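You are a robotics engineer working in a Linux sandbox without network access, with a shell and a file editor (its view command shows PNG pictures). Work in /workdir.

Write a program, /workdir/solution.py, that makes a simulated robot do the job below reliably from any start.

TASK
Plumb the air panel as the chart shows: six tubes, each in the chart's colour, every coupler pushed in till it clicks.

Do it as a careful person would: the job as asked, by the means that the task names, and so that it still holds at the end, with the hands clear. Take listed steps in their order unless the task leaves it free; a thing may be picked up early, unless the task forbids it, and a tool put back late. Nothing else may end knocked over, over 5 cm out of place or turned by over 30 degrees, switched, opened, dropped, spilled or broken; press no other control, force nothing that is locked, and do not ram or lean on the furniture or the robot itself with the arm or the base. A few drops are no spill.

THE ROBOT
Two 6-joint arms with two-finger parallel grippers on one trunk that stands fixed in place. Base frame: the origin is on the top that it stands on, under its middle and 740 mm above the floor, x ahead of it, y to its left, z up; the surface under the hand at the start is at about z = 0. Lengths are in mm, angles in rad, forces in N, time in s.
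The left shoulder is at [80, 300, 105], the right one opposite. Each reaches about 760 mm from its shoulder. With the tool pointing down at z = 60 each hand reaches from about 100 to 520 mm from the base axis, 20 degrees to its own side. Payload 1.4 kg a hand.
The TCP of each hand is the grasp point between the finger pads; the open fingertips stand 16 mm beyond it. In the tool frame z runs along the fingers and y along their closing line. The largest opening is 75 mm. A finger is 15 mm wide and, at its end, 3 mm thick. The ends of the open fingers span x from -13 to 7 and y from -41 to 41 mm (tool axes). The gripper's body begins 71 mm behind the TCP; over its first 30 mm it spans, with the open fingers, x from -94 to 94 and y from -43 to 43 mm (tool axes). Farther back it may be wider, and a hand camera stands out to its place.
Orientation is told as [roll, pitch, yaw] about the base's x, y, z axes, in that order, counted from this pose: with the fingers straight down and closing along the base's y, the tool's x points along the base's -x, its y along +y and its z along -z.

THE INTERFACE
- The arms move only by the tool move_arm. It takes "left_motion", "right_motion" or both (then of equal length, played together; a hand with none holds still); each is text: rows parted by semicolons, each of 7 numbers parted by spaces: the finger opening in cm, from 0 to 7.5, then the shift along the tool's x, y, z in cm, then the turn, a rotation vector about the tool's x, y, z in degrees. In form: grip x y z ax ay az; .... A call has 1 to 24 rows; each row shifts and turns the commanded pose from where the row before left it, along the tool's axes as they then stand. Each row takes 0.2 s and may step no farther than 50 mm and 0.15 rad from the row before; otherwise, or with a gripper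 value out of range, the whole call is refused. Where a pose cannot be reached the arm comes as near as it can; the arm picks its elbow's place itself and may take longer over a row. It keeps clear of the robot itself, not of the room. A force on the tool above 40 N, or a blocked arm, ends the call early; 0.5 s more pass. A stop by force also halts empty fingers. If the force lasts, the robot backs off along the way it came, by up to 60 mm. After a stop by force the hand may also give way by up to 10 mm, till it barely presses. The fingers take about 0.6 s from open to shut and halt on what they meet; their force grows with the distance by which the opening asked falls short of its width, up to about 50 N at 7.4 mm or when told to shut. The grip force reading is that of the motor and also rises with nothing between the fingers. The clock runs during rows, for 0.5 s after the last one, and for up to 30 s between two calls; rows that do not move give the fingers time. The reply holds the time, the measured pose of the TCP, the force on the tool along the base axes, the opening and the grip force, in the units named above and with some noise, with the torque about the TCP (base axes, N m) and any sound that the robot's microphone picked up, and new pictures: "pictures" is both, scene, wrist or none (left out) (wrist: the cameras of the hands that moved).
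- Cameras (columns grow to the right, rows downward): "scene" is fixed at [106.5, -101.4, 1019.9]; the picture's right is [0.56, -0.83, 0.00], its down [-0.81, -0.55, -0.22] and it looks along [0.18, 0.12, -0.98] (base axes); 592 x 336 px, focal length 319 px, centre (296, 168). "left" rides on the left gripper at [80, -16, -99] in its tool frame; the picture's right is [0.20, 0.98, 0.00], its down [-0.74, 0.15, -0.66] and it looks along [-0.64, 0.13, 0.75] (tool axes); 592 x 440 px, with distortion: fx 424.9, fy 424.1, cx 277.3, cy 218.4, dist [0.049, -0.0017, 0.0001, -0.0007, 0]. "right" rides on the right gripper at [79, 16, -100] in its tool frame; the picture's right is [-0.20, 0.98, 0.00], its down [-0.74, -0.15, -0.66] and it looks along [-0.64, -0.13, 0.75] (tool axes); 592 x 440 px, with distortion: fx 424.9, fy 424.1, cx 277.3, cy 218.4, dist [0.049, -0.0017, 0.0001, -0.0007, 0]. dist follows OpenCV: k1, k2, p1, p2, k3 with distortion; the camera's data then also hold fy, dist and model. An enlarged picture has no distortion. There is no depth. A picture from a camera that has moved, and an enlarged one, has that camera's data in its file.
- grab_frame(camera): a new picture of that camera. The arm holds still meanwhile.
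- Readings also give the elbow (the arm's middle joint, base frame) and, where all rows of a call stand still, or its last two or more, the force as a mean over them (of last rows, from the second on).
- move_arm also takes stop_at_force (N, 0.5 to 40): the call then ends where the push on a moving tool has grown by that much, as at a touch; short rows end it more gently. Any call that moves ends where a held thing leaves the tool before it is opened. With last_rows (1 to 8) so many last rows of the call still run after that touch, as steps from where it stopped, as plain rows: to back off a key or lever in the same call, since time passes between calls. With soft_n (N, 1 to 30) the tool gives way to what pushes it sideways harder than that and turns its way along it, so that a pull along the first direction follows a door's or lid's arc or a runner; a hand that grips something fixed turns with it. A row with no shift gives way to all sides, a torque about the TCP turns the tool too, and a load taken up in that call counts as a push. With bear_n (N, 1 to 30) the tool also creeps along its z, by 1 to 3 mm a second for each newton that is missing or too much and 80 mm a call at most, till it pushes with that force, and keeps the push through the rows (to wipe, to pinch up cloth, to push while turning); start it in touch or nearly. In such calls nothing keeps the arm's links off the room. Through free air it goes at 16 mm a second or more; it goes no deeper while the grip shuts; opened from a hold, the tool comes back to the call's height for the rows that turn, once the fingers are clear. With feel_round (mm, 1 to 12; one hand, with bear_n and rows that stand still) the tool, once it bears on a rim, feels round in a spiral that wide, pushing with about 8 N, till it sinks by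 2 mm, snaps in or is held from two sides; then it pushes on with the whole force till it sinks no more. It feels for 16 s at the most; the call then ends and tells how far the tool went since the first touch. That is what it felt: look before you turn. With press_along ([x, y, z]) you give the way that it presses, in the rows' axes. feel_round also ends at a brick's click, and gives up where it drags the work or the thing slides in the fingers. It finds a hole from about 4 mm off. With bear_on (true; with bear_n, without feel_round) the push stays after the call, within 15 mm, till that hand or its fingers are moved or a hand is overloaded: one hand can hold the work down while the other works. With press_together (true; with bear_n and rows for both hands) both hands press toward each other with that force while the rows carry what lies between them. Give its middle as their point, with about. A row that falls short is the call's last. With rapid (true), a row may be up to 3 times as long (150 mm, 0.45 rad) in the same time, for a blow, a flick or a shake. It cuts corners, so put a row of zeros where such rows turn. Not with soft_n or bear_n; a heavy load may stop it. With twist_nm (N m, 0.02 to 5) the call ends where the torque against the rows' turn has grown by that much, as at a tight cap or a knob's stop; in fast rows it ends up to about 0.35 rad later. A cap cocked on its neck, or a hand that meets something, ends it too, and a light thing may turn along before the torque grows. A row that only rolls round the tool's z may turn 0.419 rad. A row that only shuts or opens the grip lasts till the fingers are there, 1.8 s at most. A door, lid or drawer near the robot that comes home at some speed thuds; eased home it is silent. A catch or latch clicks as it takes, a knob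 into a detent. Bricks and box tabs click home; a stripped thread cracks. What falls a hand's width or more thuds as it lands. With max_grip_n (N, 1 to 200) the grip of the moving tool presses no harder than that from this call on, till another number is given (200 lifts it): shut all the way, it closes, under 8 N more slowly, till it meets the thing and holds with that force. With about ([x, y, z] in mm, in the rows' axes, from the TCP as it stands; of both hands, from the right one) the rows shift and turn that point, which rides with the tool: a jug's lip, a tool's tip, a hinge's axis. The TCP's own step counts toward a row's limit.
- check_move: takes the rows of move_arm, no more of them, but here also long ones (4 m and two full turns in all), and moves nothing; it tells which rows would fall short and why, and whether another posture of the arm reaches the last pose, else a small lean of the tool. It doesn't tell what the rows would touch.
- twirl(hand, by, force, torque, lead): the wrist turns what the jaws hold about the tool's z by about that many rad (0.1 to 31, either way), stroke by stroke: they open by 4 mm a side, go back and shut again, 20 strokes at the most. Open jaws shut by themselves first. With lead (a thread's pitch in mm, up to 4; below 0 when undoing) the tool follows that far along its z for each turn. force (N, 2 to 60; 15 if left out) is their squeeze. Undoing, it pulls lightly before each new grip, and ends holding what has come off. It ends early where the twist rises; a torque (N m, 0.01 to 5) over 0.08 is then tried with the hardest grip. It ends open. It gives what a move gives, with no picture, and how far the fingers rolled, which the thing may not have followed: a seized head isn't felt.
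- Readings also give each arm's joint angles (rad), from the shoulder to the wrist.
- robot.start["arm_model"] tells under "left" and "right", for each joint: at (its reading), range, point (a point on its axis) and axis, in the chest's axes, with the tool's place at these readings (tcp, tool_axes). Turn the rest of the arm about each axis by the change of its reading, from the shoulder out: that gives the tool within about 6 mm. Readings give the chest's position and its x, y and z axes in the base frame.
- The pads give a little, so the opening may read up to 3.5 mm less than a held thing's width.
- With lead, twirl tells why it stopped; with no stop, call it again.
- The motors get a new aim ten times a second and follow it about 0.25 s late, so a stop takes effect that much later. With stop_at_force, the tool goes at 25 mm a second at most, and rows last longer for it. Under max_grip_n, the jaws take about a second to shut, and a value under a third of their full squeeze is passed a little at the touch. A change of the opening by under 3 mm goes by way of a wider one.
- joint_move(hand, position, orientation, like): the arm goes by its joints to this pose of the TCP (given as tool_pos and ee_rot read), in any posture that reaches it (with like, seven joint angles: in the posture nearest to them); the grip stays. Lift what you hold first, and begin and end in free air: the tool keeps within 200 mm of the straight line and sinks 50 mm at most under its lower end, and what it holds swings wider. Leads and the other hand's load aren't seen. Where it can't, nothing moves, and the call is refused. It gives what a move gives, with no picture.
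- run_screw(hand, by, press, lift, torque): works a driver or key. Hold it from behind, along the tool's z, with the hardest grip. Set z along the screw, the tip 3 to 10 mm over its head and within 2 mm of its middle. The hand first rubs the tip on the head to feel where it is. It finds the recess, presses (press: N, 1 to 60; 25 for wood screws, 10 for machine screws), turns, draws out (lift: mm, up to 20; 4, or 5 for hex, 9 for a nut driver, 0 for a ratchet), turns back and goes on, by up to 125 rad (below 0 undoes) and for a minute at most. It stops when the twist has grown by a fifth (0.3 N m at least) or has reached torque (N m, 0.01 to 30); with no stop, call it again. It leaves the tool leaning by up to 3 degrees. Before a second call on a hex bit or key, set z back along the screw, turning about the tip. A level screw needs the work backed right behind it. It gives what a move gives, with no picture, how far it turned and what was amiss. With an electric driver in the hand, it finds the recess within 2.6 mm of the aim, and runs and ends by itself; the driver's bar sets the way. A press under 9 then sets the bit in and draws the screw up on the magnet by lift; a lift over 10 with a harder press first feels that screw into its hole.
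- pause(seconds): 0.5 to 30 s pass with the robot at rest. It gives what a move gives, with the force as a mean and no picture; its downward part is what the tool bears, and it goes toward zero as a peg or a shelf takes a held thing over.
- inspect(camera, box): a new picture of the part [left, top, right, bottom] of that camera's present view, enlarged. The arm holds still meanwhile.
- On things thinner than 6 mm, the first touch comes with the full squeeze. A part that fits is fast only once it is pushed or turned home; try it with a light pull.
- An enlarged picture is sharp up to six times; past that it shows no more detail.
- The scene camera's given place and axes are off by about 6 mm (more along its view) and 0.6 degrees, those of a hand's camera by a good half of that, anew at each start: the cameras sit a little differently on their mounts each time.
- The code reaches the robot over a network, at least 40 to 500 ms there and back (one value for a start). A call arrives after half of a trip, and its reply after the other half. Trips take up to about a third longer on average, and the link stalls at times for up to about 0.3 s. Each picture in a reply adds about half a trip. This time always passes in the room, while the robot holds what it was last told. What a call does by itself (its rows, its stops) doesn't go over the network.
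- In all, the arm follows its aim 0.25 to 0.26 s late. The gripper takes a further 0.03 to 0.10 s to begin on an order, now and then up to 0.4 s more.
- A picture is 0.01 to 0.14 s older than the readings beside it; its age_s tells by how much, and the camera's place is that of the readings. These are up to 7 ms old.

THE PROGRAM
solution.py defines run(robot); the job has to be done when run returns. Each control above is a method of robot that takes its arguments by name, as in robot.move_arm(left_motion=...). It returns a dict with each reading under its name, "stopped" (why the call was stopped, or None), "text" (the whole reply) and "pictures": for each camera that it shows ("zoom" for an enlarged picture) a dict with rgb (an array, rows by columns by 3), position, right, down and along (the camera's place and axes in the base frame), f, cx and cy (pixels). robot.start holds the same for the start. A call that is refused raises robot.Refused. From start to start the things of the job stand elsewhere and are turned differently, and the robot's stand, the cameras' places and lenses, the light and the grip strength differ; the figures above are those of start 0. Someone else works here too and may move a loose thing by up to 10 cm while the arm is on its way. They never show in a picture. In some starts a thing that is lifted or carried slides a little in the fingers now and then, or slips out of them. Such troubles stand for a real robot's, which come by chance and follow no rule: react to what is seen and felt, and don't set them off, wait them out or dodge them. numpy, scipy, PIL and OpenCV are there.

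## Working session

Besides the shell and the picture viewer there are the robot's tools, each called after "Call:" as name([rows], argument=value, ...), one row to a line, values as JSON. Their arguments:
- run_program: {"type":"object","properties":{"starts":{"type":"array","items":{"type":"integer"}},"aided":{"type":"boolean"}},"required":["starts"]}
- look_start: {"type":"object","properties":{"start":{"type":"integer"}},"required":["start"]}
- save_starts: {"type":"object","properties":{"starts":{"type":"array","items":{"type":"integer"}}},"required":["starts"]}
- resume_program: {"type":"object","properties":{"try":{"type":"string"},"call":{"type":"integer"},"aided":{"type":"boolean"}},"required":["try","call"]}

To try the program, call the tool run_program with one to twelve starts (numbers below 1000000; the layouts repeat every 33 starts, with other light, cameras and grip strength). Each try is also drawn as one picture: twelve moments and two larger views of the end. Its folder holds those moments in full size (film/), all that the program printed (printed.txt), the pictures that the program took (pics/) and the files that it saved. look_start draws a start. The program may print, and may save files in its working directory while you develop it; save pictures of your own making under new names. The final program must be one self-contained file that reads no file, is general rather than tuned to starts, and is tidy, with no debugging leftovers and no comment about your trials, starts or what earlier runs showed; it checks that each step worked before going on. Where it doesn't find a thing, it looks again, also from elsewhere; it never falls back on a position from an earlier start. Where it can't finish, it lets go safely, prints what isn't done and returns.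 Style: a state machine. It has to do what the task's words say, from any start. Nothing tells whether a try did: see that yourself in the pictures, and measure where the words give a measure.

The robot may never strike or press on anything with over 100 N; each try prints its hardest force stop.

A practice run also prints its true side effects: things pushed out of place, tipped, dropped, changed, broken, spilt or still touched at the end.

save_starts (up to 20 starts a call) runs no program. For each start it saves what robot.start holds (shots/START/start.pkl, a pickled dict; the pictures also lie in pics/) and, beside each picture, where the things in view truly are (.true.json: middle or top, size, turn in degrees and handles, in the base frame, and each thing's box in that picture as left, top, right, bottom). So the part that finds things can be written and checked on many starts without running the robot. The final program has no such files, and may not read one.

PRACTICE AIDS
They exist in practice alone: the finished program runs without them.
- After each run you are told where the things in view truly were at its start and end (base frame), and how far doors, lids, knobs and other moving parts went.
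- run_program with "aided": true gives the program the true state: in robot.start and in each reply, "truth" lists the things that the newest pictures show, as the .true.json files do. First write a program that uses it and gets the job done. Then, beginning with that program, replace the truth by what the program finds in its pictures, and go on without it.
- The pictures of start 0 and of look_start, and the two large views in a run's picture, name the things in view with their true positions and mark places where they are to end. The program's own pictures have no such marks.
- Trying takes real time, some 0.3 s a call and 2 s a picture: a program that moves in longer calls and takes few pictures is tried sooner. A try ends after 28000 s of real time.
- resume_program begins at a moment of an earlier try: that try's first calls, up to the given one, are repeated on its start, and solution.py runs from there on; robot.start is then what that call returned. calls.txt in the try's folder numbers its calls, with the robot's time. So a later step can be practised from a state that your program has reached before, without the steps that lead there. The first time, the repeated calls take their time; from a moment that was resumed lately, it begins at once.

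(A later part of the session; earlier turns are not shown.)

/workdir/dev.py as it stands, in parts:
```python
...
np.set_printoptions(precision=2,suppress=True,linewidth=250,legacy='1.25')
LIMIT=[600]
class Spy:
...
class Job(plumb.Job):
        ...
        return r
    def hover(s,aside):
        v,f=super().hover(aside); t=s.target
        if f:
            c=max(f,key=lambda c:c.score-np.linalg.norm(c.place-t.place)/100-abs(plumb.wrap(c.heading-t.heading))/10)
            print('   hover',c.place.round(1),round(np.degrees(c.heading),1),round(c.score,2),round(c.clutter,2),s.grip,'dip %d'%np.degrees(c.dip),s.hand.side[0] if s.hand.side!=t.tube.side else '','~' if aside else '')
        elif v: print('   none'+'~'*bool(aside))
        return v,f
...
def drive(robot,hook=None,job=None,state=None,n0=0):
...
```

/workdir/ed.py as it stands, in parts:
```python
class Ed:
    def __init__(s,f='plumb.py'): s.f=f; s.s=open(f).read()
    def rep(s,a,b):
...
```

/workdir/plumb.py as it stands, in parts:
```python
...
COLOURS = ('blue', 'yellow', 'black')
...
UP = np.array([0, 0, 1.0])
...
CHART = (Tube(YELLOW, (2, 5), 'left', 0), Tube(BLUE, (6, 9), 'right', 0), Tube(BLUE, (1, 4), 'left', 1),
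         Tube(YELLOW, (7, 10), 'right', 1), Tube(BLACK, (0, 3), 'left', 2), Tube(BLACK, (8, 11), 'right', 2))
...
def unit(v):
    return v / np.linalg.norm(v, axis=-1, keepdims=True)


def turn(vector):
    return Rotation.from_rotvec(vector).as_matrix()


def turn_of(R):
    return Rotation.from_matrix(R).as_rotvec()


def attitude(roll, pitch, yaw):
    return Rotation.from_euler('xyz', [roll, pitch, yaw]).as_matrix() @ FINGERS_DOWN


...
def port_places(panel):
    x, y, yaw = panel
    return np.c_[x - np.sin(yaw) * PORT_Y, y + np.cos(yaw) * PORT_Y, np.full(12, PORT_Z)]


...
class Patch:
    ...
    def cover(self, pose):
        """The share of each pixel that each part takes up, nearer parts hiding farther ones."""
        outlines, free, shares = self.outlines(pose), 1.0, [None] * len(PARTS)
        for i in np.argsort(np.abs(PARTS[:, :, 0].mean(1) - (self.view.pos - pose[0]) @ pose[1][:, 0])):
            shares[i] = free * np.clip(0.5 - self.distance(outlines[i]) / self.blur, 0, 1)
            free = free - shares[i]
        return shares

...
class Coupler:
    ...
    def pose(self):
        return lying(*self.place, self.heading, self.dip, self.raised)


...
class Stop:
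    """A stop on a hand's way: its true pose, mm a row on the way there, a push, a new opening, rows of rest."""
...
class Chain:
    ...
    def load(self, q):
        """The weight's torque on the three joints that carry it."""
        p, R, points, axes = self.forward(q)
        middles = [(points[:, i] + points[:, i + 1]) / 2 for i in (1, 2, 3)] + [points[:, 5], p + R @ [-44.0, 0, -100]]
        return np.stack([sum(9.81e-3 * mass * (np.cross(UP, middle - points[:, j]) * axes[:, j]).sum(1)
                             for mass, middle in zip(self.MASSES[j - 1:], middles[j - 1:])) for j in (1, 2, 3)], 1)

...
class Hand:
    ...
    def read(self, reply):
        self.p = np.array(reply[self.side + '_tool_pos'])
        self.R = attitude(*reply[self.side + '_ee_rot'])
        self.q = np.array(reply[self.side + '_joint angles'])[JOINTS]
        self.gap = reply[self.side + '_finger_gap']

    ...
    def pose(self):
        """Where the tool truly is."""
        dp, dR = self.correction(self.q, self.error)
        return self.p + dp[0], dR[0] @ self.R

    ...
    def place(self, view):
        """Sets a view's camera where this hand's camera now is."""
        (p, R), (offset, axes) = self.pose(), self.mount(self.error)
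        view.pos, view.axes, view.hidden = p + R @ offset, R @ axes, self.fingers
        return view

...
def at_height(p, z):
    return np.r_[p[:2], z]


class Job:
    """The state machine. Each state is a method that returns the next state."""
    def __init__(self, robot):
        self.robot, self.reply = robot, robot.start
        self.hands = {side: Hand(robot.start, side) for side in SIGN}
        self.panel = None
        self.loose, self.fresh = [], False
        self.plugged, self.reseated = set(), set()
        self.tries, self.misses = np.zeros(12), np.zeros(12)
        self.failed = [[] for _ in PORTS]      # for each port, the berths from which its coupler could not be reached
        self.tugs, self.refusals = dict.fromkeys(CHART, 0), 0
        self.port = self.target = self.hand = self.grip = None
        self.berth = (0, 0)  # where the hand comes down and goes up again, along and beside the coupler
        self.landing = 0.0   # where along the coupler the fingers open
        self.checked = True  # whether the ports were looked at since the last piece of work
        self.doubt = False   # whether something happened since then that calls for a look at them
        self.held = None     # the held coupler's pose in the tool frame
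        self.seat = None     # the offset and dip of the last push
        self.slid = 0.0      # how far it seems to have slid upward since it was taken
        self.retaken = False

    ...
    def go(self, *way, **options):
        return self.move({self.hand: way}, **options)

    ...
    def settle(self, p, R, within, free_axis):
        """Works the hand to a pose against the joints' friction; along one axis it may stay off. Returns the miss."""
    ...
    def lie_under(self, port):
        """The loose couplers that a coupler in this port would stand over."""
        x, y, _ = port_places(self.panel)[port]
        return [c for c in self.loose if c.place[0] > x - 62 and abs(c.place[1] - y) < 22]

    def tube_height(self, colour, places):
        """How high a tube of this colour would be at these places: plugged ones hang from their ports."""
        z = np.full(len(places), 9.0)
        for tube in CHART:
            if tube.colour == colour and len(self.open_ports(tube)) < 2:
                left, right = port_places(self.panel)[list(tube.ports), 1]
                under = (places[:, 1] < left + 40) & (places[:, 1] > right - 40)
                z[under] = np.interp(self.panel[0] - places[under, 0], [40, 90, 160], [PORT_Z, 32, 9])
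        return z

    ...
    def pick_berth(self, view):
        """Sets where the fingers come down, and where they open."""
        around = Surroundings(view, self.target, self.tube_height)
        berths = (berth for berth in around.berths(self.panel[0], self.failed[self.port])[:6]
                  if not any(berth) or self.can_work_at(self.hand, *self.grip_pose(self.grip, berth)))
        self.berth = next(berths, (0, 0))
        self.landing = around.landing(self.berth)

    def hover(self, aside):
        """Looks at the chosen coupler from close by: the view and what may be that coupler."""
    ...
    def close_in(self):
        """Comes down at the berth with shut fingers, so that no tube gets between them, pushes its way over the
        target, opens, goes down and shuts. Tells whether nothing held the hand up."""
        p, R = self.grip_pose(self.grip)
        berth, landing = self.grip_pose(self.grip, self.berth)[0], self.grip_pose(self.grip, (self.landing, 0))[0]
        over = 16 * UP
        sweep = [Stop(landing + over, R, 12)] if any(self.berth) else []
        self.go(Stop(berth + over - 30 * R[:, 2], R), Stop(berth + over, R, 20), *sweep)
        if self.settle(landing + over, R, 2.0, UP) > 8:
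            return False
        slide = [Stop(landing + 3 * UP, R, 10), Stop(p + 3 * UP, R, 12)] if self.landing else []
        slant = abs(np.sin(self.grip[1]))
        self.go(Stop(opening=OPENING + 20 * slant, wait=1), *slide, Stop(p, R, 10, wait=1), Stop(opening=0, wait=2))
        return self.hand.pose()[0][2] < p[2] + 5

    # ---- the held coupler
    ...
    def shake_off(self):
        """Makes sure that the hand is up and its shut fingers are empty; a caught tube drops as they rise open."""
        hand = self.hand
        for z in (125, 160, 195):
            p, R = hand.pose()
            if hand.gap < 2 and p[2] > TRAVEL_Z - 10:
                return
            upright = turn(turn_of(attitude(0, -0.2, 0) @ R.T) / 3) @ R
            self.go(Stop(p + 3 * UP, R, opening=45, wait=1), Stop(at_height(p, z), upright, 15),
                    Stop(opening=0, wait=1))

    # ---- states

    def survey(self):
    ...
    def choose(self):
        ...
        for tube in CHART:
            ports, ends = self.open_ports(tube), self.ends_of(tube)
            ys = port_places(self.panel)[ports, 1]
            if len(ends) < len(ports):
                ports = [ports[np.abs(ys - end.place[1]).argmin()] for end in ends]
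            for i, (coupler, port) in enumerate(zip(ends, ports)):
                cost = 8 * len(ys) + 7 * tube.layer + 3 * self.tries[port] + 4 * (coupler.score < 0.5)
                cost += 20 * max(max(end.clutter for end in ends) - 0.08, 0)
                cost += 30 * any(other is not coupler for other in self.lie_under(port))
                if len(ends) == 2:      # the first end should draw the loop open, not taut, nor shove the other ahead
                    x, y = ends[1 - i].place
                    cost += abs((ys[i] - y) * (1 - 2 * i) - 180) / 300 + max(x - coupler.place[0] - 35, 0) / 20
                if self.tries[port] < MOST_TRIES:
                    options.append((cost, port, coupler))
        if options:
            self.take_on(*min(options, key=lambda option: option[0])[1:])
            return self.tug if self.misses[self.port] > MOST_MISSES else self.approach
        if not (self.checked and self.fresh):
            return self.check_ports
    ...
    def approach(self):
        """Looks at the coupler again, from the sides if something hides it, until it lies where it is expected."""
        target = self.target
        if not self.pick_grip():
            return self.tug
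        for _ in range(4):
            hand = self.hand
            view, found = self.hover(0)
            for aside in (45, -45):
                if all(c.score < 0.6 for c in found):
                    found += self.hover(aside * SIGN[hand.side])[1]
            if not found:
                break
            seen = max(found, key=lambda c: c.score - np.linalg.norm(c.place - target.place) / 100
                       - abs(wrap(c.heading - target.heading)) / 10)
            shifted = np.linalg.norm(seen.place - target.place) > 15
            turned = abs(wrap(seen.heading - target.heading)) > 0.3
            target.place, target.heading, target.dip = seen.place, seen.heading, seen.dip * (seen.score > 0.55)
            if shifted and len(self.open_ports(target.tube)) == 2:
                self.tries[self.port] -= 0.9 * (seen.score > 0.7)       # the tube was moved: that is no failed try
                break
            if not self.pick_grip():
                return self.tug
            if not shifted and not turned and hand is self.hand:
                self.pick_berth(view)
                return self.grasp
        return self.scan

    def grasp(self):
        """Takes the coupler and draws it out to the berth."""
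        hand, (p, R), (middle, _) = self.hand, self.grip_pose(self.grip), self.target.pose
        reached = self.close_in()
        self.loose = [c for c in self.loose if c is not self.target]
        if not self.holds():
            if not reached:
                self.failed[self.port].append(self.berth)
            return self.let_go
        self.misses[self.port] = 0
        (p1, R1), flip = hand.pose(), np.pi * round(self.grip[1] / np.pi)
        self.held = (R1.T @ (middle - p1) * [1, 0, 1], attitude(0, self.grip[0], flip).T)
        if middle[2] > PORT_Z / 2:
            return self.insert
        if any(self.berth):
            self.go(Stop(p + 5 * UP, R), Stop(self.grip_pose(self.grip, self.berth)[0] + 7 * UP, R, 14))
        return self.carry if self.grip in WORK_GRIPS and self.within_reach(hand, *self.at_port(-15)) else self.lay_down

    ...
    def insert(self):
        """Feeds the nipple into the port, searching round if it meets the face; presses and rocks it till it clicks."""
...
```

```bash
cd /workdir && python3 - <<'EOF'
s=open('plumb.py').read()
def rep(a,b):
    global s
    assert s.count(a)==1,(s.count(a),a); s=s.replace(a,b)
rep("""            upright = turn(turn_of(attitude(0, -0.2, 0) @ R.T) / 3) @ R
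            self.go(Stop(p + 3 * UP, R, opening=45, wait=1), Stop(at_height(p, z), upright, 15),
                    Stop(opening=0, wait=1))
""","""            upright = turn(turn_of(attitude(0, -0.2, 0) @ R.T) / 3) @ R
            reach = at_height(p - hand.chain.point[0], 0)
            outward = unit(reach) * max(240 - np.linalg.norm(reach), 0)     # close to its shoulder the arm cannot rise
            self.go(Stop(p + outward / 6 + 3 * UP, R, opening=45, wait=1), Stop(at_height(p + outward, z), upright, 15),
                    Stop(opening=0, wait=1))
""")
rep("""        over = 16 * UP
""","""        over = (16 + 4 * len(self.failed[self.port][:2])) * UP
""")
rep("""        target, opens, goes down and shuts. Tells whether nothing held the hand up.\"\"\"
""","""        target, higher after a miss, opens, goes down and shuts.\"\"\"
""")
rep("""        if self.settle(landing + over, R, 2.0, UP) > 8:
            return False
""","""        if self.settle(landing + over, R, 2.0, UP) > 8:
            return
""")
rep("""        return self.hand.pose()[0][2] < p[2] + 5
""","")
rep("""        reached = self.close_in()
""","""        self.close_in()
""")
rep("""            if not reached:
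                self.failed[self.port].append(self.berth)
""","""            self.failed[self.port].append(self.berth)
""")
rep("the berths from which its coupler could not be reached","the berths from which its coupler was missed")
rep("""                self.pick_berth(view)
                return self.grasp
""","""                self.pick_berth(view)
                buried = seen.clutter > 0.3 and self.landing < -20
                return self.tug if buried and not self.tugs[target.tube] else self.grasp
""")
rep("""    def tube_height(self, colour, places):
""","""    def would_bury(self, tube):
        \"\"\"The other tubes' loose couplers that this tube's finished loop would come to lie on.\"\"\"
        left, right = port_places(self.panel)[list(tube.ports), 1]
        return [c for c in self.loose
                if c.tube != tube and 125 < self.panel[0] - c.place[0] < 180 and right + 10 < c.place[1] < left - 10]

    def tube_height(self, colour, places):
""")
rep("""                cost += 30 * any(other is not coupler for other in self.lie_under(port))
""","""                cost += 30 * any(other is not coupler for other in self.lie_under(port))
                cost += 16 * (len(ys) == 2 and any(other.tube.layer == 2 for other in self.would_bury(tube)))
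""")
open('plumb.py','w').write(s)
EOF
awk 'length>120' plumb.py; python3 - <<'EOF'
import pickle,numpy as np
from plumb import *
obs,stock=pickle.load(open('/workdir/cover.pkl','rb'))
nm=lambda t:COLOURS[t.colour][2]+t.side[0]
for lay,(panel,cs) in sorted(stock.items()):
    j=Job.__new__(Job); j.panel=panel; j.loose=[Coupler(CHART[i].colour,p,h,tube=CHART[i]) for i,p,h in cs]
    o=[(nm(t),nm(c.tube),(c.place-panel[:2]).round().tolist()) for t in CHART for c in j.would_bury(t) if c.tube.layer==2]
    if o: print(lay,o)
EOF
```

```text
0 [('lr', 'ar', [-149.0, -178.0])]
29 [('ul', 'al', [-150.0, 180.0])]
30 [('ul', 'al', [-154.0, 192.0])]
```

```bash
cd /workdir && python3 - <<'EOF'
s=open('plumb.py').read()
a="""        over = (16 + 4 * len(self.failed[self.port][:2])) * UP
"""
assert a in s
s=s.replace(a,"""        over = (16, 21)[len(self.failed[self.port]) % 2] * UP
""")
a="target, higher after a miss, opens, goes down and shuts."
s=s.replace(a,"target, opens, goes down and shuts. After a miss it tries another height.")
open('plumb.py','w').write(s)
d=open('dev.py').read()
if 'would_bury' not in d:
    d=d.replace("    def hover(s,aside):","    def would_bury(s,tube): return [] if NOBURY[0] else super().would_bury(tube)\n    def hover(s,aside):").replace("LIMIT=[600]","LIMIT=[600]; NOBURY=[False]")
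    open('dev.py','w').write(d)
EOF
cat > solution.py <<'EOF'
import sys; sys.path.insert(0,'/workdir')
import dev
dev.LIMIT[0]=900
def run(robot):
    dev.NOBURY[0]=int(robot.start['pictures']['scene']['rgb'].sum())%2==1
    print('NOBURY',dev.NOBURY[0])
    dev.drive(robot)
EOF
awk 'length>120' plumb.py; python3 -c "import dev"; cp plumb.py plumb_v13.py
```

```text
(no output)
```

Call:
run_program(starts=[590,623,656,689,558,591,624,657,690,723,528,561])

```text
start 590: the program ran to its end; ended at 283 s after 148 calls; force stops 0; side effects: none; picture: runs/061_start590/film.png
truly, at the start (base frame, mm): black air tube middle [188.0, 189.0, 5.0]; black coupler middle [277.0, 267.0, 8.0], turned -62.0 degrees; black coupler middle [297.0, 172.0, 7.0], turned -78.0 degrees; blue air tube middle [291.0, 252.0, 4.0]; blue coupler middle [398.0, 230.0, 7.0], turned -119.0 degrees; blue coupler middle [366.0, 174.0, 7.0], turned -117.0 degrees; yellow air tube middle [262.0, 112.0, 4.0]; yellow coupler middle [377.0, 109.0, 7.0], turned -119.0 degrees; yellow coupler middle [345.0, 54.0, 7.0], turned -119.0 degrees; blue air tube middle [266.0, -42.0, 4.0]; blue coupler middle [374.0, -24.0, 7.0], turned -97.0 degrees; blue coupler middle [366.0, -87.0, 7.0], turned -97.0 degrees; yellow air tube middle [221.0, -210.0, 4.0]; yellow coupler middle [326.0, -182.0, 7.0], turned -92.0 degrees; yellow coupler middle [324.0, -246.0, 7.0], turned -92.0 degrees; black air tube middle [282.0, -398.0, 4.0]
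truly, at the end (base frame, mm): black air tube middle [345.0, 182.0, 32.0]; black coupler middle [435.0, 299.0, 40.0], turned -88.0 degrees; black coupler middle [435.0, 90.0, 40.0], turned -90.0 degrees; blue air tube middle [342.0, 148.0, 24.0]; blue coupler middle [435.0, 220.0, 40.0], turned -90.0 degrees; blue coupler middle [435.0, 50.0, 40.0], turned -91.0 degrees; yellow air tube middle [339.0, 79.0, 21.0]; yellow coupler middle [435.0, 170.0, 40.0], turned -90.0 degrees; yellow coupler middle [435.0, 10.0, 40.0], turned -90.0 degrees; blue air tube middle [338.0, -110.0, 21.0]; blue coupler middle [435.0, -30.0, 40.0], turned -90.0 degrees; blue coupler middle [435.0, -190.0, 40.0], turned -90.0 degrees; yellow air tube middle [339.0, -155.0, 23.0]; yellow coupler middle [435.0, -70.0, 40.0], turned -90.0 degrees; yellow coupler middle [435.0, -240.0, 40.0], turned -90.0 degrees; black air tube middle [344.0, -214.0, 26.0]
NOBURY False
RESULT plugged 12 tries [1. 1. 1. 1. 1. 1. 1. 1. 1. 1. 1. 1.] calls 148 t 283.1 cpu 22

start 623: the program ran to its end; ended at 299 s after 170 calls; force stops 0; side effects: none; picture: runs/061_start623/film.png
truly, at the start (base frame, mm): black air tube middle [188.0, 189.0, 5.0]; black coupler middle [277.0, 267.0, 8.0], turned -62.0 degrees; black coupler middle [297.0, 172.0, 7.0], turned -78.0 degrees; blue air tube middle [291.0, 252.0, 4.0]; blue coupler middle [398.0, 230.0, 7.0], turned -119.0 degrees; blue coupler middle [366.0, 174.0, 7.0], turned -117.0 degrees; yellow air tube middle [262.0, 112.0, 4.0]; yellow coupler middle [377.0, 109.0, 7.0], turned -119.0 degrees; yellow coupler middle [345.0, 54.0, 7.0], turned -119.0 degrees; blue air tube middle [266.0, -42.0, 4.0]; blue coupler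 middle [374.0, -24.0, 7.0], turned -97.0 degrees; blue coupler middle [366.0, -87.0, 7.0], turned -97.0 degrees; yellow air tube middle [221.0, -210.0, 4.0]; yellow coupler middle [326.0, -182.0, 7.0], turned -92.0 degrees; yellow coupler middle [324.0, -246.0, 7.0], turned -92.0 degrees; black air tube middle [282.0, -398.0, 4.0]
truly, at the end (base frame, mm): black air tube middle [345.0, 193.0, 24.0]; black coupler middle [435.0, 300.0, 40.0], turned -89.0 degrees; black coupler middle [435.0, 90.0, 40.0], turned -90.0 degrees; blue air tube middle [338.0, 135.0, 24.0]; blue coupler middle [435.0, 220.0, 40.0], turned -90.0 degrees; blue coupler middle [435.0, 50.0, 40.0], turned -90.0 degrees; yellow air tube middle [339.0, 79.0, 21.0]; yellow coupler middle [435.0, 170.0, 40.0], turned -90.0 degrees; yellow coupler middle [435.0, 10.0, 40.0], turned -90.0 degrees; blue air tube middle [338.0, -110.0, 21.0]; blue coupler middle [435.0, -30.0, 40.0], turned -90.0 degrees; blue coupler middle [435.0, -190.0, 40.0], turned -90.0 degrees; yellow air tube middle [339.0, -155.0, 23.0]; yellow coupler middle [435.0, -70.0, 40.0], turned -90.0 degrees; yellow coupler middle [435.0, -240.0, 40.0], turned -90.0 degrees; black air tube middle [344.0, -214.0, 26.0]
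NOBURY True
RESULT plugged 12 tries [1.  1.  1.  1.1 1.  1.  1.  1.  1.  1.  1.  1. ] calls 170 t 299.2 cpu 29

start 656: the program ran to its end; ended at 403 s after 209 calls; force stops 0; side effects: none; picture: runs/061_start656/film.png
truly, at the start (base frame, mm): black air tube middle [188.0, 189.0, 5.0]; black coupler middle [277.0, 267.0, 8.0], turned -62.0 degrees; black coupler middle [297.0, 172.0, 7.0], turned -78.0 degrees; blue air tube middle [291.0, 252.0, 4.0]; blue coupler middle [398.0, 230.0, 7.0], turned -119.0 degrees; blue coupler middle [366.0, 174.0, 7.0], turned -117.0 degrees; yellow air tube middle [262.0, 112.0, 4.0]; yellow coupler middle [377.0, 109.0, 7.0], turned -119.0 degrees; yellow coupler middle [345.0, 54.0, 7.0], turned -119.0 degrees; blue air tube middle [266.0, -42.0, 4.0]; blue coupler middle [374.0, -24.0, 7.0], turned -97.0 degrees; blue coupler middle [366.0, -87.0, 7.0], turned -97.0 degrees; yellow air tube middle [221.0, -210.0, 4.0]; yellow coupler middle [326.0, -182.0, 7.0], turned -92.0 degrees; yellow coupler middle [324.0, -246.0, 7.0], turned -92.0 degrees; black air tube middle [282.0, -398.0, 4.0]
truly, at the end (base frame, mm): black air tube middle [345.0, 195.0, 21.0]; black coupler middle [435.0, 300.0, 40.0], turned -90.0 degrees; black coupler middle [435.0, 90.0, 39.0], turned -91.0 degrees; blue air tube middle [339.0, 128.0, 23.0]; blue coupler middle [435.0, 220.0, 40.0], turned -90.0 degrees; blue coupler middle [435.0, 50.0, 40.0], turned -90.0 degrees; yellow air tube middle [353.0, 81.0, 37.0]; yellow coupler middle [435.0, 170.0, 40.0], turned -89.0 degrees; yellow coupler middle [435.0, 10.0, 40.0], turned -90.0 degrees; blue air tube middle [338.0, -110.0, 21.0]; blue coupler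 middle [435.0, -30.0, 40.0], turned -90.0 degrees; blue coupler middle [435.0, -190.0, 40.0], turned -90.0 degrees; yellow air tube middle [339.0, -155.0, 24.0]; yellow coupler middle [435.0, -70.0, 40.0], turned -90.0 degrees; yellow coupler middle [435.0, -240.0, 40.0], turned -90.0 degrees; black air tube middle [344.0, -214.0, 27.0]
NOBURY True
RESULT plugged 12 tries [2.  1.  1.  2.1 1.  1.  1.  1.  1.  1.  1.  1. ] calls 209 t 402.5 cpu 36

start 689: the program ran to its end; ended at 271 s after 147 calls; force stops 0; side effects: none; picture: runs/061_start689/film.png
truly, at the start (base frame, mm): black air tube middle [188.0, 189.0, 5.0]; black coupler middle [277.0, 267.0, 8.0], turned -62.0 degrees; black coupler middle [297.0, 172.0, 7.0], turned -78.0 degrees; blue air tube middle [291.0, 252.0, 4.0]; blue coupler middle [398.0, 230.0, 7.0], turned -119.0 degrees; blue coupler middle [366.0, 174.0, 7.0], turned -117.0 degrees; yellow air tube middle [262.0, 112.0, 4.0]; yellow coupler middle [377.0, 109.0, 7.0], turned -119.0 degrees; yellow coupler middle [345.0, 54.0, 7.0], turned -119.0 degrees; blue air tube middle [266.0, -42.0, 4.0]; blue coupler middle [374.0, -24.0, 7.0], turned -97.0 degrees; blue coupler middle [366.0, -87.0, 7.0], turned -97.0 degrees; yellow air tube middle [221.0, -210.0, 4.0]; yellow coupler middle [326.0, -182.0, 7.0], turned -92.0 degrees; yellow coupler middle [324.0, -246.0, 7.0], turned -92.0 degrees; black air tube middle [282.0, -398.0, 4.0]
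truly, at the end (base frame, mm): black air tube middle [345.0, 182.0, 32.0]; black coupler middle [435.0, 299.0, 40.0], turned -88.0 degrees; black coupler middle [435.0, 90.0, 40.0], turned -90.0 degrees; blue air tube middle [342.0, 148.0, 24.0]; blue coupler middle [435.0, 220.0, 40.0], turned -90.0 degrees; blue coupler middle [435.0, 50.0, 40.0], turned -91.0 degrees; yellow air tube middle [339.0, 79.0, 21.0]; yellow coupler middle [435.0, 170.0, 40.0], turned -90.0 degrees; yellow coupler middle [435.0, 10.0, 40.0], turned -90.0 degrees; blue air tube middle [338.0, -110.0, 21.0]; blue coupler middle [435.0, -30.0, 40.0], turned -90.0 degrees; blue coupler middle [435.0, -190.0, 40.0], turned -90.0 degrees; yellow air tube middle [339.0, -155.0, 23.0]; yellow coupler middle [435.0, -70.0, 40.0], turned -90.0 degrees; yellow coupler middle [435.0, -240.0, 40.0], turned -90.0 degrees; black air tube middle [344.0, -214.0, 27.0]
NOBURY False
RESULT plugged 12 tries [1. 1. 1. 1. 1. 1. 1. 1. 1. 1. 1. 1.] calls 147 t 271.2 cpu 20

start 558: the program ran to its end; ended at 319 s after 168 calls; force stops 0; side effects: none; picture: runs/061_start558/film.png
truly, at the start (base frame, mm): black air tube middle [190.0, 147.0, 5.0]; black coupler middle [299.0, 138.0, 7.0], turned -77.0 degrees; blue air tube middle [287.0, 205.0, 4.0]; blue coupler middle [396.0, 208.0, 7.0], turned -105.0 degrees; blue coupler middle [379.0, 146.0, 7.0], turned -105.0 degrees; yellow air tube middle [276.0, 24.0, 4.0]; yellow coupler middle [378.0, 64.0, 7.0], turned -85.0 degrees; yellow coupler middle [383.0, 1.0, 7.0], turned -85.0 degrees; blue air tube middle [257.0, -159.0, 4.0]; blue coupler middle [355.0, -111.0, 7.0], turned -81.0 degrees; blue coupler middle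 [365.0, -174.0, 7.0], turned -81.0 degrees; yellow air tube middle [271.0, -272.0, 4.0]; yellow coupler middle [370.0, -235.0, 7.0], turned -82.0 degrees; yellow coupler middle [379.0, -299.0, 7.0], turned -82.0 degrees; black air tube middle [196.0, -338.0, 4.0]; black coupler middle [303.0, -321.0, 7.0], turned -98.0 degrees
truly, at the end (base frame, mm): black air tube middle [345.0, 146.0, 21.0]; black coupler middle [435.0, 250.0, 40.0], turned -90.0 degrees; blue air tube middle [340.0, 77.0, 22.0]; blue coupler middle [435.0, 170.0, 40.0], turned -89.0 degrees; yellow air tube middle [345.0, 40.0, 34.0]; yellow coupler middle [435.0, 120.0, 40.0], turned -89.0 degrees; blue air tube middle [338.0, -159.0, 21.0]; blue coupler middle [435.0, -80.0, 40.0], turned -90.0 degrees; blue coupler middle [435.0, -240.0, 40.0], turned -91.0 degrees; yellow air tube middle [339.0, -200.0, 23.0]; yellow coupler middle [435.0, -120.0, 40.0], turned -90.0 degrees; yellow coupler middle [435.0, -290.0, 40.0], turned -90.0 degrees; black air tube middle [344.0, -264.0, 27.0]; black coupler middle [435.0, -160.0, 40.0], turned -90.0 degrees; black coupler middle [435.0, -370.0, 40.0], turned -90.0 degrees; cable tie carton middle [380.0, 520.0, 33.0], turned -94.0 degrees
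NOBURY True
RESULT plugged 12 tries [2. 1. 1. 2. 1. 1. 1. 1. 1. 1. 1. 1.] calls 168 t 318.6 cpu 32

start 591: the program ran to its end; ended at 272 s after 151 calls; force stops 0; side effects: none; picture: runs/061_start591/film.png
truly, at the start (base frame, mm): black air tube middle [190.0, 147.0, 5.0]; black coupler middle [285.0, 202.0, 8.0], turned -78.0 degrees; black coupler middle [299.0, 138.0, 7.0], turned -77.0 degrees; blue air tube middle [287.0, 205.0, 4.0]; blue coupler middle [396.0, 208.0, 7.0], turned -105.0 degrees; blue coupler middle [379.0, 146.0, 7.0], turned -105.0 degrees; yellow air tube middle [276.0, 24.0, 4.0]; yellow coupler middle [378.0, 64.0, 7.0], turned -85.0 degrees; yellow coupler middle [383.0, 1.0, 7.0], turned -85.0 degrees; blue air tube middle [257.0, -159.0, 4.0]; blue coupler middle [355.0, -111.0, 7.0], turned -81.0 degrees; blue coupler middle [365.0, -174.0, 7.0], turned -81.0 degrees; yellow air tube middle [271.0, -272.0, 4.0]; yellow coupler middle [370.0, -235.0, 7.0], turned -82.0 degrees; yellow coupler middle [379.0, -299.0, 7.0], turned -82.0 degrees; black air tube middle [196.0, -338.0, 4.0]
truly, at the end (base frame, mm): black air tube middle [345.0, 133.0, 30.0]; black coupler middle [434.0, 250.0, 39.0], turned -89.0 degrees; black coupler middle [435.0, 40.0, 40.0], turned -90.0 degrees; blue air tube middle [342.0, 100.0, 26.0]; blue coupler middle [435.0, 170.0, 40.0], turned -90.0 degrees; blue coupler middle [435.0, 0.0, 40.0], turned -91.0 degrees; yellow air tube middle [338.0, 40.0, 21.0]; yellow coupler middle [435.0, 120.0, 40.0], turned -90.0 degrees; yellow coupler middle [435.0, -40.0, 40.0], turned -90.0 degrees; blue air tube middle [338.0, -159.0, 21.0]; blue coupler middle [435.0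, -80.0, 40.0], turned -90.0 degrees; blue coupler middle [435.0, -240.0, 40.0], turned -91.0 degrees; yellow air tube middle [339.0, -201.0, 23.0]; yellow coupler middle [435.0, -120.0, 40.0], turned -89.0 degrees; yellow coupler middle [435.0, -290.0, 40.0], turned -90.0 degrees; black air tube middle [344.0, -265.0, 27.0]
NOBURY False
RESULT plugged 12 tries [1. 1. 1. 1. 1. 1. 1. 1. 1. 1. 1. 1.] calls 151 t 272.3 cpu 23

start 624: the program ran to its end; ended at 323 s after 169 calls; force stops 0; side effects: none; picture: runs/061_start624/film.png
truly, at the start (base frame, mm): black air tube middle [190.0, 147.0, 5.0]; black coupler middle [285.0, 202.0, 8.0], turned -78.0 degrees; black coupler middle [299.0, 138.0, 7.0], turned -77.0 degrees; blue air tube middle [287.0, 205.0, 4.0]; blue coupler middle [396.0, 208.0, 7.0], turned -105.0 degrees; blue coupler middle [379.0, 146.0, 7.0], turned -105.0 degrees; yellow air tube middle [276.0, 24.0, 4.0]; yellow coupler middle [378.0, 64.0, 7.0], turned -85.0 degrees; yellow coupler middle [383.0, 1.0, 7.0], turned -85.0 degrees; blue air tube middle [257.0, -159.0, 4.0]; blue coupler middle [355.0, -111.0, 7.0], turned -81.0 degrees; blue coupler middle [365.0, -174.0, 7.0], turned -81.0 degrees; yellow air tube middle [271.0, -272.0, 4.0]; yellow coupler middle [370.0, -235.0, 7.0], turned -82.0 degrees; yellow coupler middle [379.0, -299.0, 7.0], turned -82.0 degrees; black air tube middle [196.0, -338.0, 4.0]
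truly, at the end (base frame, mm): black air tube middle [345.0, 133.0, 30.0]; black coupler middle [434.0, 250.0, 40.0], turned -89.0 degrees; black coupler middle [435.0, 40.0, 40.0], turned -90.0 degrees; blue air tube middle [342.0, 100.0, 25.0]; blue coupler middle [434.0, 170.0, 40.0], turned -89.0 degrees; blue coupler middle [435.0, 0.0, 40.0], turned -91.0 degrees; yellow air tube middle [338.0, 40.0, 21.0]; yellow coupler middle [435.0, 120.0, 40.0], turned -90.0 degrees; yellow coupler middle [435.0, -40.0, 40.0], turned -90.0 degrees; blue air tube middle [338.0, -159.0, 21.0]; blue coupler middle [435.0, -80.0, 40.0], turned -90.0 degrees; blue coupler middle [435.0, -240.0, 40.0], turned -91.0 degrees; yellow air tube middle [339.0, -200.0, 24.0]; yellow coupler middle [435.0, -120.0, 40.0], turned -90.0 degrees; yellow coupler middle [435.0, -290.0, 40.0], turned -90.0 degrees; black air tube middle [344.0, -264.0, 27.0]
NOBURY False
RESULT plugged 12 tries [1. 2. 1. 1. 1. 1. 1. 1. 1. 1. 1. 1.] calls 169 t 323.2 cpu 25

start 657: the program ran to its end; ended at 300 s after 163 calls; force stops 0; side effects: none; picture: runs/061_start657/film.png
truly, at the start (base frame, mm): black air tube middle [190.0, 147.0, 5.0]; blue air tube middle [287.0, 205.0, 4.0]; blue coupler middle [396.0, 208.0, 7.0], turned -105.0 degrees; blue coupler middle [379.0, 146.0, 7.0], turned -105.0 degrees; yellow air tube middle [276.0, 24.0, 4.0]; yellow coupler middle [378.0, 64.0, 7.0], turned -85.0 degrees; yellow coupler middle [383.0, 1.0, 7.0], turned -85.0 degrees; blue air tube middle [257.0, -159.0, 4.0]; blue coupler middle [355.0, -111.0, 7.0], turned -81.0 degrees; blue coupler middle [365.0, -174.0, 7.0], turned -81.0 degrees; yellow air tube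 middle [271.0, -272.0, 4.0]; yellow coupler middle [370.0, -235.0, 7.0], turned -82.0 degrees; yellow coupler middle [379.0, -299.0, 7.0], turned -82.0 degrees; black air tube middle [196.0, -338.0, 4.0]; black coupler middle [303.0, -321.0, 7.0], turned -98.0 degrees; black coupler middle [295.0, -385.0, 7.0], turned -98.0 degrees
truly, at the end (base frame, mm): black air tube middle [345.0, 133.0, 30.0]; black coupler middle [435.0, 250.0, 40.0], turned -89.0 degrees; black coupler middle [435.0, 40.0, 40.0], turned -90.0 degrees; blue air tube middle [342.0, 99.0, 24.0]; blue coupler middle [435.0, 170.0, 39.0], turned -89.0 degrees; yellow air tube middle [338.0, 40.0, 21.0]; yellow coupler middle [435.0, 120.0, 40.0], turned -90.0 degrees; blue air tube middle [338.0, -159.0, 21.0]; blue coupler middle [435.0, -240.0, 40.0], turned -91.0 degrees; yellow air tube middle [339.0, -200.0, 23.0]; yellow coupler middle [435.0, -120.0, 40.0], turned -90.0 degrees; yellow coupler middle [435.0, -290.0, 40.0], turned -90.0 degrees; black air tube middle [344.0, -264.0, 27.0]; black coupler middle [435.0, -160.0, 40.0], turned -90.0 degrees; black coupler middle [435.0, -370.0, 40.0], turned -91.0 degrees; cable tie carton middle [380.0, 520.0, 33.0], turned -94.0 degrees
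NOBURY False
RESULT plugged 12 tries [1. 1. 1. 1. 1. 1. 1. 1. 1. 1. 1. 1.] calls 163 t 299.5 cpu 23

start 690: the program ran to its end; ended at 334 s after 183 calls; force stops 0; side effects: none; picture: runs/061_start690/film.png
truly, at the start (base frame, mm): black air tube middle [190.0, 147.0, 5.0]; black coupler middle [285.0, 202.0, 8.0], turned -78.0 degrees; black coupler middle [299.0, 138.0, 7.0], turned -77.0 degrees; blue air tube middle [287.0, 205.0, 4.0]; blue coupler middle [396.0, 208.0, 7.0], turned -105.0 degrees; blue coupler middle [379.0, 146.0, 7.0], turned -105.0 degrees; yellow air tube middle [276.0, 24.0, 4.0]; yellow coupler middle [378.0, 64.0, 7.0], turned -85.0 degrees; yellow coupler middle [383.0, 1.0, 7.0], turned -85.0 degrees; blue air tube middle [257.0, -159.0, 4.0]; blue coupler middle [355.0, -111.0, 7.0], turned -81.0 degrees; blue coupler middle [365.0, -174.0, 7.0], turned -81.0 degrees; yellow air tube middle [271.0, -272.0, 4.0]; yellow coupler middle [370.0, -235.0, 7.0], turned -82.0 degrees; yellow coupler middle [379.0, -299.0, 7.0], turned -82.0 degrees; black air tube middle [196.0, -338.0, 4.0]
truly, at the end (base frame, mm): black air tube middle [344.0, 144.0, 23.0]; black coupler middle [434.0, 250.0, 40.0], turned -89.0 degrees; black coupler middle [434.0, 40.0, 40.0], turned -90.0 degrees; blue air tube middle [338.0, 86.0, 24.0]; blue coupler middle [435.0, 170.0, 40.0], turned -90.0 degrees; blue coupler middle [435.0, 0.0, 40.0], turned -90.0 degrees; yellow air tube middle [338.0, 40.0, 21.0]; yellow coupler middle [435.0, 120.0, 40.0], turned -90.0 degrees; yellow coupler middle [435.0, -40.0, 40.0], turned -90.0 degrees; blue air tube middle [338.0, -159.0, 21.0]; blue coupler middle [435.0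, -80.0, 40.0], turned -90.0 degrees; blue coupler middle [435.0, -240.0, 40.0], turned -90.0 degrees; yellow air tube middle [339.0, -201.0, 23.0]; yellow coupler middle [435.0, -120.0, 40.0], turned -90.0 degrees; yellow coupler middle [435.0, -290.0, 40.0], turned -90.0 degrees; black air tube middle [344.0, -265.0, 27.0]
NOBURY True
RESULT plugged 12 tries [3. 1. 1. 2. 1. 1. 1. 1. 1. 1. 1. 1.] calls 183 t 334.0 cpu 36

start 723: the program ran to its end; ended at 311 s after 171 calls; force stops 0; side effects: none; picture: runs/061_start723/film.png
truly, at the start (base frame, mm): black air tube middle [190.0, 147.0, 5.0]; black coupler middle [285.0, 202.0, 8.0], turned -78.0 degrees; black coupler middle [299.0, 138.0, 7.0], turned -77.0 degrees; blue air tube middle [287.0, 205.0, 4.0]; blue coupler middle [396.0, 208.0, 7.0], turned -105.0 degrees; blue coupler middle [379.0, 146.0, 7.0], turned -105.0 degrees; yellow air tube middle [276.0, 24.0, 4.0]; yellow coupler middle [378.0, 64.0, 7.0], turned -85.0 degrees; yellow coupler middle [383.0, 1.0, 7.0], turned -85.0 degrees; blue air tube middle [257.0, -159.0, 4.0]; blue coupler middle [355.0, -111.0, 7.0], turned -81.0 degrees; blue coupler middle [365.0, -174.0, 7.0], turned -81.0 degrees; yellow air tube middle [271.0, -272.0, 4.0]; yellow coupler middle [370.0, -235.0, 7.0], turned -82.0 degrees; yellow coupler middle [379.0, -299.0, 7.0], turned -82.0 degrees; black air tube middle [196.0, -338.0, 4.0]
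truly, at the end (base frame, mm): black air tube middle [345.0, 134.0, 30.0]; black coupler middle [434.0, 250.0, 39.0], turned -89.0 degrees; black coupler middle [435.0, 40.0, 40.0], turned -90.0 degrees; blue air tube middle [342.0, 100.0, 26.0]; blue coupler middle [435.0, 170.0, 40.0], turned -90.0 degrees; blue coupler middle [435.0, 0.0, 40.0], turned -91.0 degrees; yellow air tube middle [338.0, 40.0, 21.0]; yellow coupler middle [435.0, 120.0, 40.0], turned -90.0 degrees; yellow coupler middle [435.0, -40.0, 40.0], turned -90.0 degrees; blue air tube middle [338.0, -159.0, 21.0]; blue coupler middle [435.0, -80.0, 40.0], turned -90.0 degrees; blue coupler middle [435.0, -240.0, 40.0], turned -91.0 degrees; yellow air tube middle [339.0, -200.0, 23.0]; yellow coupler middle [435.0, -120.0, 40.0], turned -90.0 degrees; yellow coupler middle [435.0, -290.0, 40.0], turned -90.0 degrees; black air tube middle [344.0, -264.0, 27.0]
NOBURY False
RESULT plugged 12 tries [1. 2. 1. 1. 1. 1. 1. 1. 1. 1. 1. 1.] calls 171 t 310.8 cpu 24

start 528: the program ran to its end; ended at 461 s after 207 calls; force stops 0; side effects: none; picture: runs/061_start528/film.png
truly, at the start (base frame, mm): black air tube middle [247.0, 371.0, 4.0]; black coupler middle [356.0, 369.0, 7.0], turned -108.0 degrees; black coupler middle [337.0, 308.0, 7.0], turned -108.0 degrees; blue air tube middle [179.0, 155.0, 6.0]; blue coupler middle [285.0, 186.0, 7.0], turned -90.0 degrees; blue coupler middle [281.0, 122.0, 8.0], turned -90.0 degrees; yellow air tube middle [272.0, 102.0, 4.0]; yellow coupler middle [380.0, 117.0, 7.0], turned -100.0 degrees; yellow coupler middle [370.0, 54.0, 7.0], turned -99.0 degrees; blue air tube middle [226.0, -80.0, 4.0]; blue coupler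 middle [328.0, -41.0, 7.0], turned -86.0 degrees; blue coupler middle [333.0, -104.0, 7.0], turned -86.0 degrees; yellow air tube middle [271.0, -228.0, 7.0]; yellow coupler middle [368.0, -184.0, 7.0], turned -83.0 degrees; yellow coupler middle [376.0, -248.0, 7.0], turned -83.0 degrees; black air tube middle [201.0, -239.0, 4.0]
truly, at the end (base frame, mm): black air tube middle [344.0, 195.0, 27.0]; black coupler middle [435.0, 300.0, 40.0], turned -90.0 degrees; black coupler middle [435.0, 90.0, 40.0], turned -90.0 degrees; blue air tube middle [338.0, 135.0, 24.0]; blue coupler middle [435.0, 220.0, 40.0], turned -90.0 degrees; blue coupler middle [435.0, 50.0, 40.0], turned -90.0 degrees; yellow air tube middle [338.0, 90.0, 21.0]; yellow coupler middle [435.0, 170.0, 40.0], turned -90.0 degrees; yellow coupler middle [435.0, 10.0, 40.0], turned -90.0 degrees; blue air tube middle [338.0, -109.0, 18.0]; blue coupler middle [434.0, -30.0, 39.0], turned -90.0 degrees; blue coupler middle [435.0, -190.0, 39.0], turned -91.0 degrees; yellow air tube middle [344.0, -175.0, 26.0]; yellow coupler middle [435.0, -70.0, 40.0], turned -89.0 degrees; yellow coupler middle [434.0, -240.0, 39.0], turned -91.0 degrees; black air tube middle [346.0, -205.0, 25.0]
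NOBURY False
RESULT plugged 12 tries [1.  1.  1.  1.  1.1 1.  1.  1.  2.  1.  2.  2. ] calls 207 t 461.3 cpu 42

start 561: the program ran to its end; ended at 351 s after 185 calls; force stops 0; side effects: none; picture: runs/061_start561/film.png
truly, at the start (base frame, mm): black air tube middle [247.0, 371.0, 4.0]; black coupler middle [356.0, 369.0, 7.0], turned -108.0 degrees; black coupler middle [337.0, 308.0, 7.0], turned -108.0 degrees; blue air tube middle [179.0, 155.0, 6.0]; blue coupler middle [285.0, 186.0, 7.0], turned -90.0 degrees; blue coupler middle [281.0, 122.0, 8.0], turned -90.0 degrees; yellow air tube middle [272.0, 102.0, 4.0]; yellow coupler middle [380.0, 117.0, 7.0], turned -100.0 degrees; yellow coupler middle [370.0, 54.0, 7.0], turned -99.0 degrees; blue air tube middle [226.0, -80.0, 4.0]; blue coupler middle [328.0, -41.0, 7.0], turned -86.0 degrees; blue coupler middle [333.0, -104.0, 7.0], turned -86.0 degrees; yellow air tube middle [271.0, -228.0, 7.0]; yellow coupler middle [368.0, -184.0, 7.0], turned -83.0 degrees; yellow coupler middle [376.0, -248.0, 7.0], turned -83.0 degrees; black air tube middle [201.0, -239.0, 4.0]
truly, at the end (base frame, mm): black air tube middle [344.0, 195.0, 28.0]; black coupler middle [435.0, 300.0, 40.0], turned -90.0 degrees; black coupler middle [435.0, 90.0, 40.0], turned -90.0 degrees; blue air tube middle [338.0, 135.0, 24.0]; blue coupler middle [435.0, 220.0, 40.0], turned -90.0 degrees; blue coupler middle [435.0, 50.0, 40.0], turned -90.0 degrees; yellow air tube middle [338.0, 91.0, 21.0]; yellow coupler middle [435.0, 170.0, 40.0], turned -90.0 degrees; yellow coupler middle [435.0, 10.0, 40.0], turned -90.0 degrees; blue air tube middle [338.0, -110.0, 21.0]; blue coupler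 middle [435.0, -30.0, 40.0], turned -90.0 degrees; blue coupler middle [435.0, -190.0, 40.0], turned -90.0 degrees; yellow air tube middle [340.0, -156.0, 22.0]; yellow coupler middle [435.0, -70.0, 40.0], turned -90.0 degrees; yellow coupler middle [435.0, -240.0, 39.0], turned -90.0 degrees; black air tube middle [345.0, -213.0, 23.0]
NOBURY False
RESULT plugged 12 tries [1.  1.  1.  1.  1.1 1.  1.  1.1 1.  1.  1.  1. ] calls 185 t 350.5 cpu 37
```

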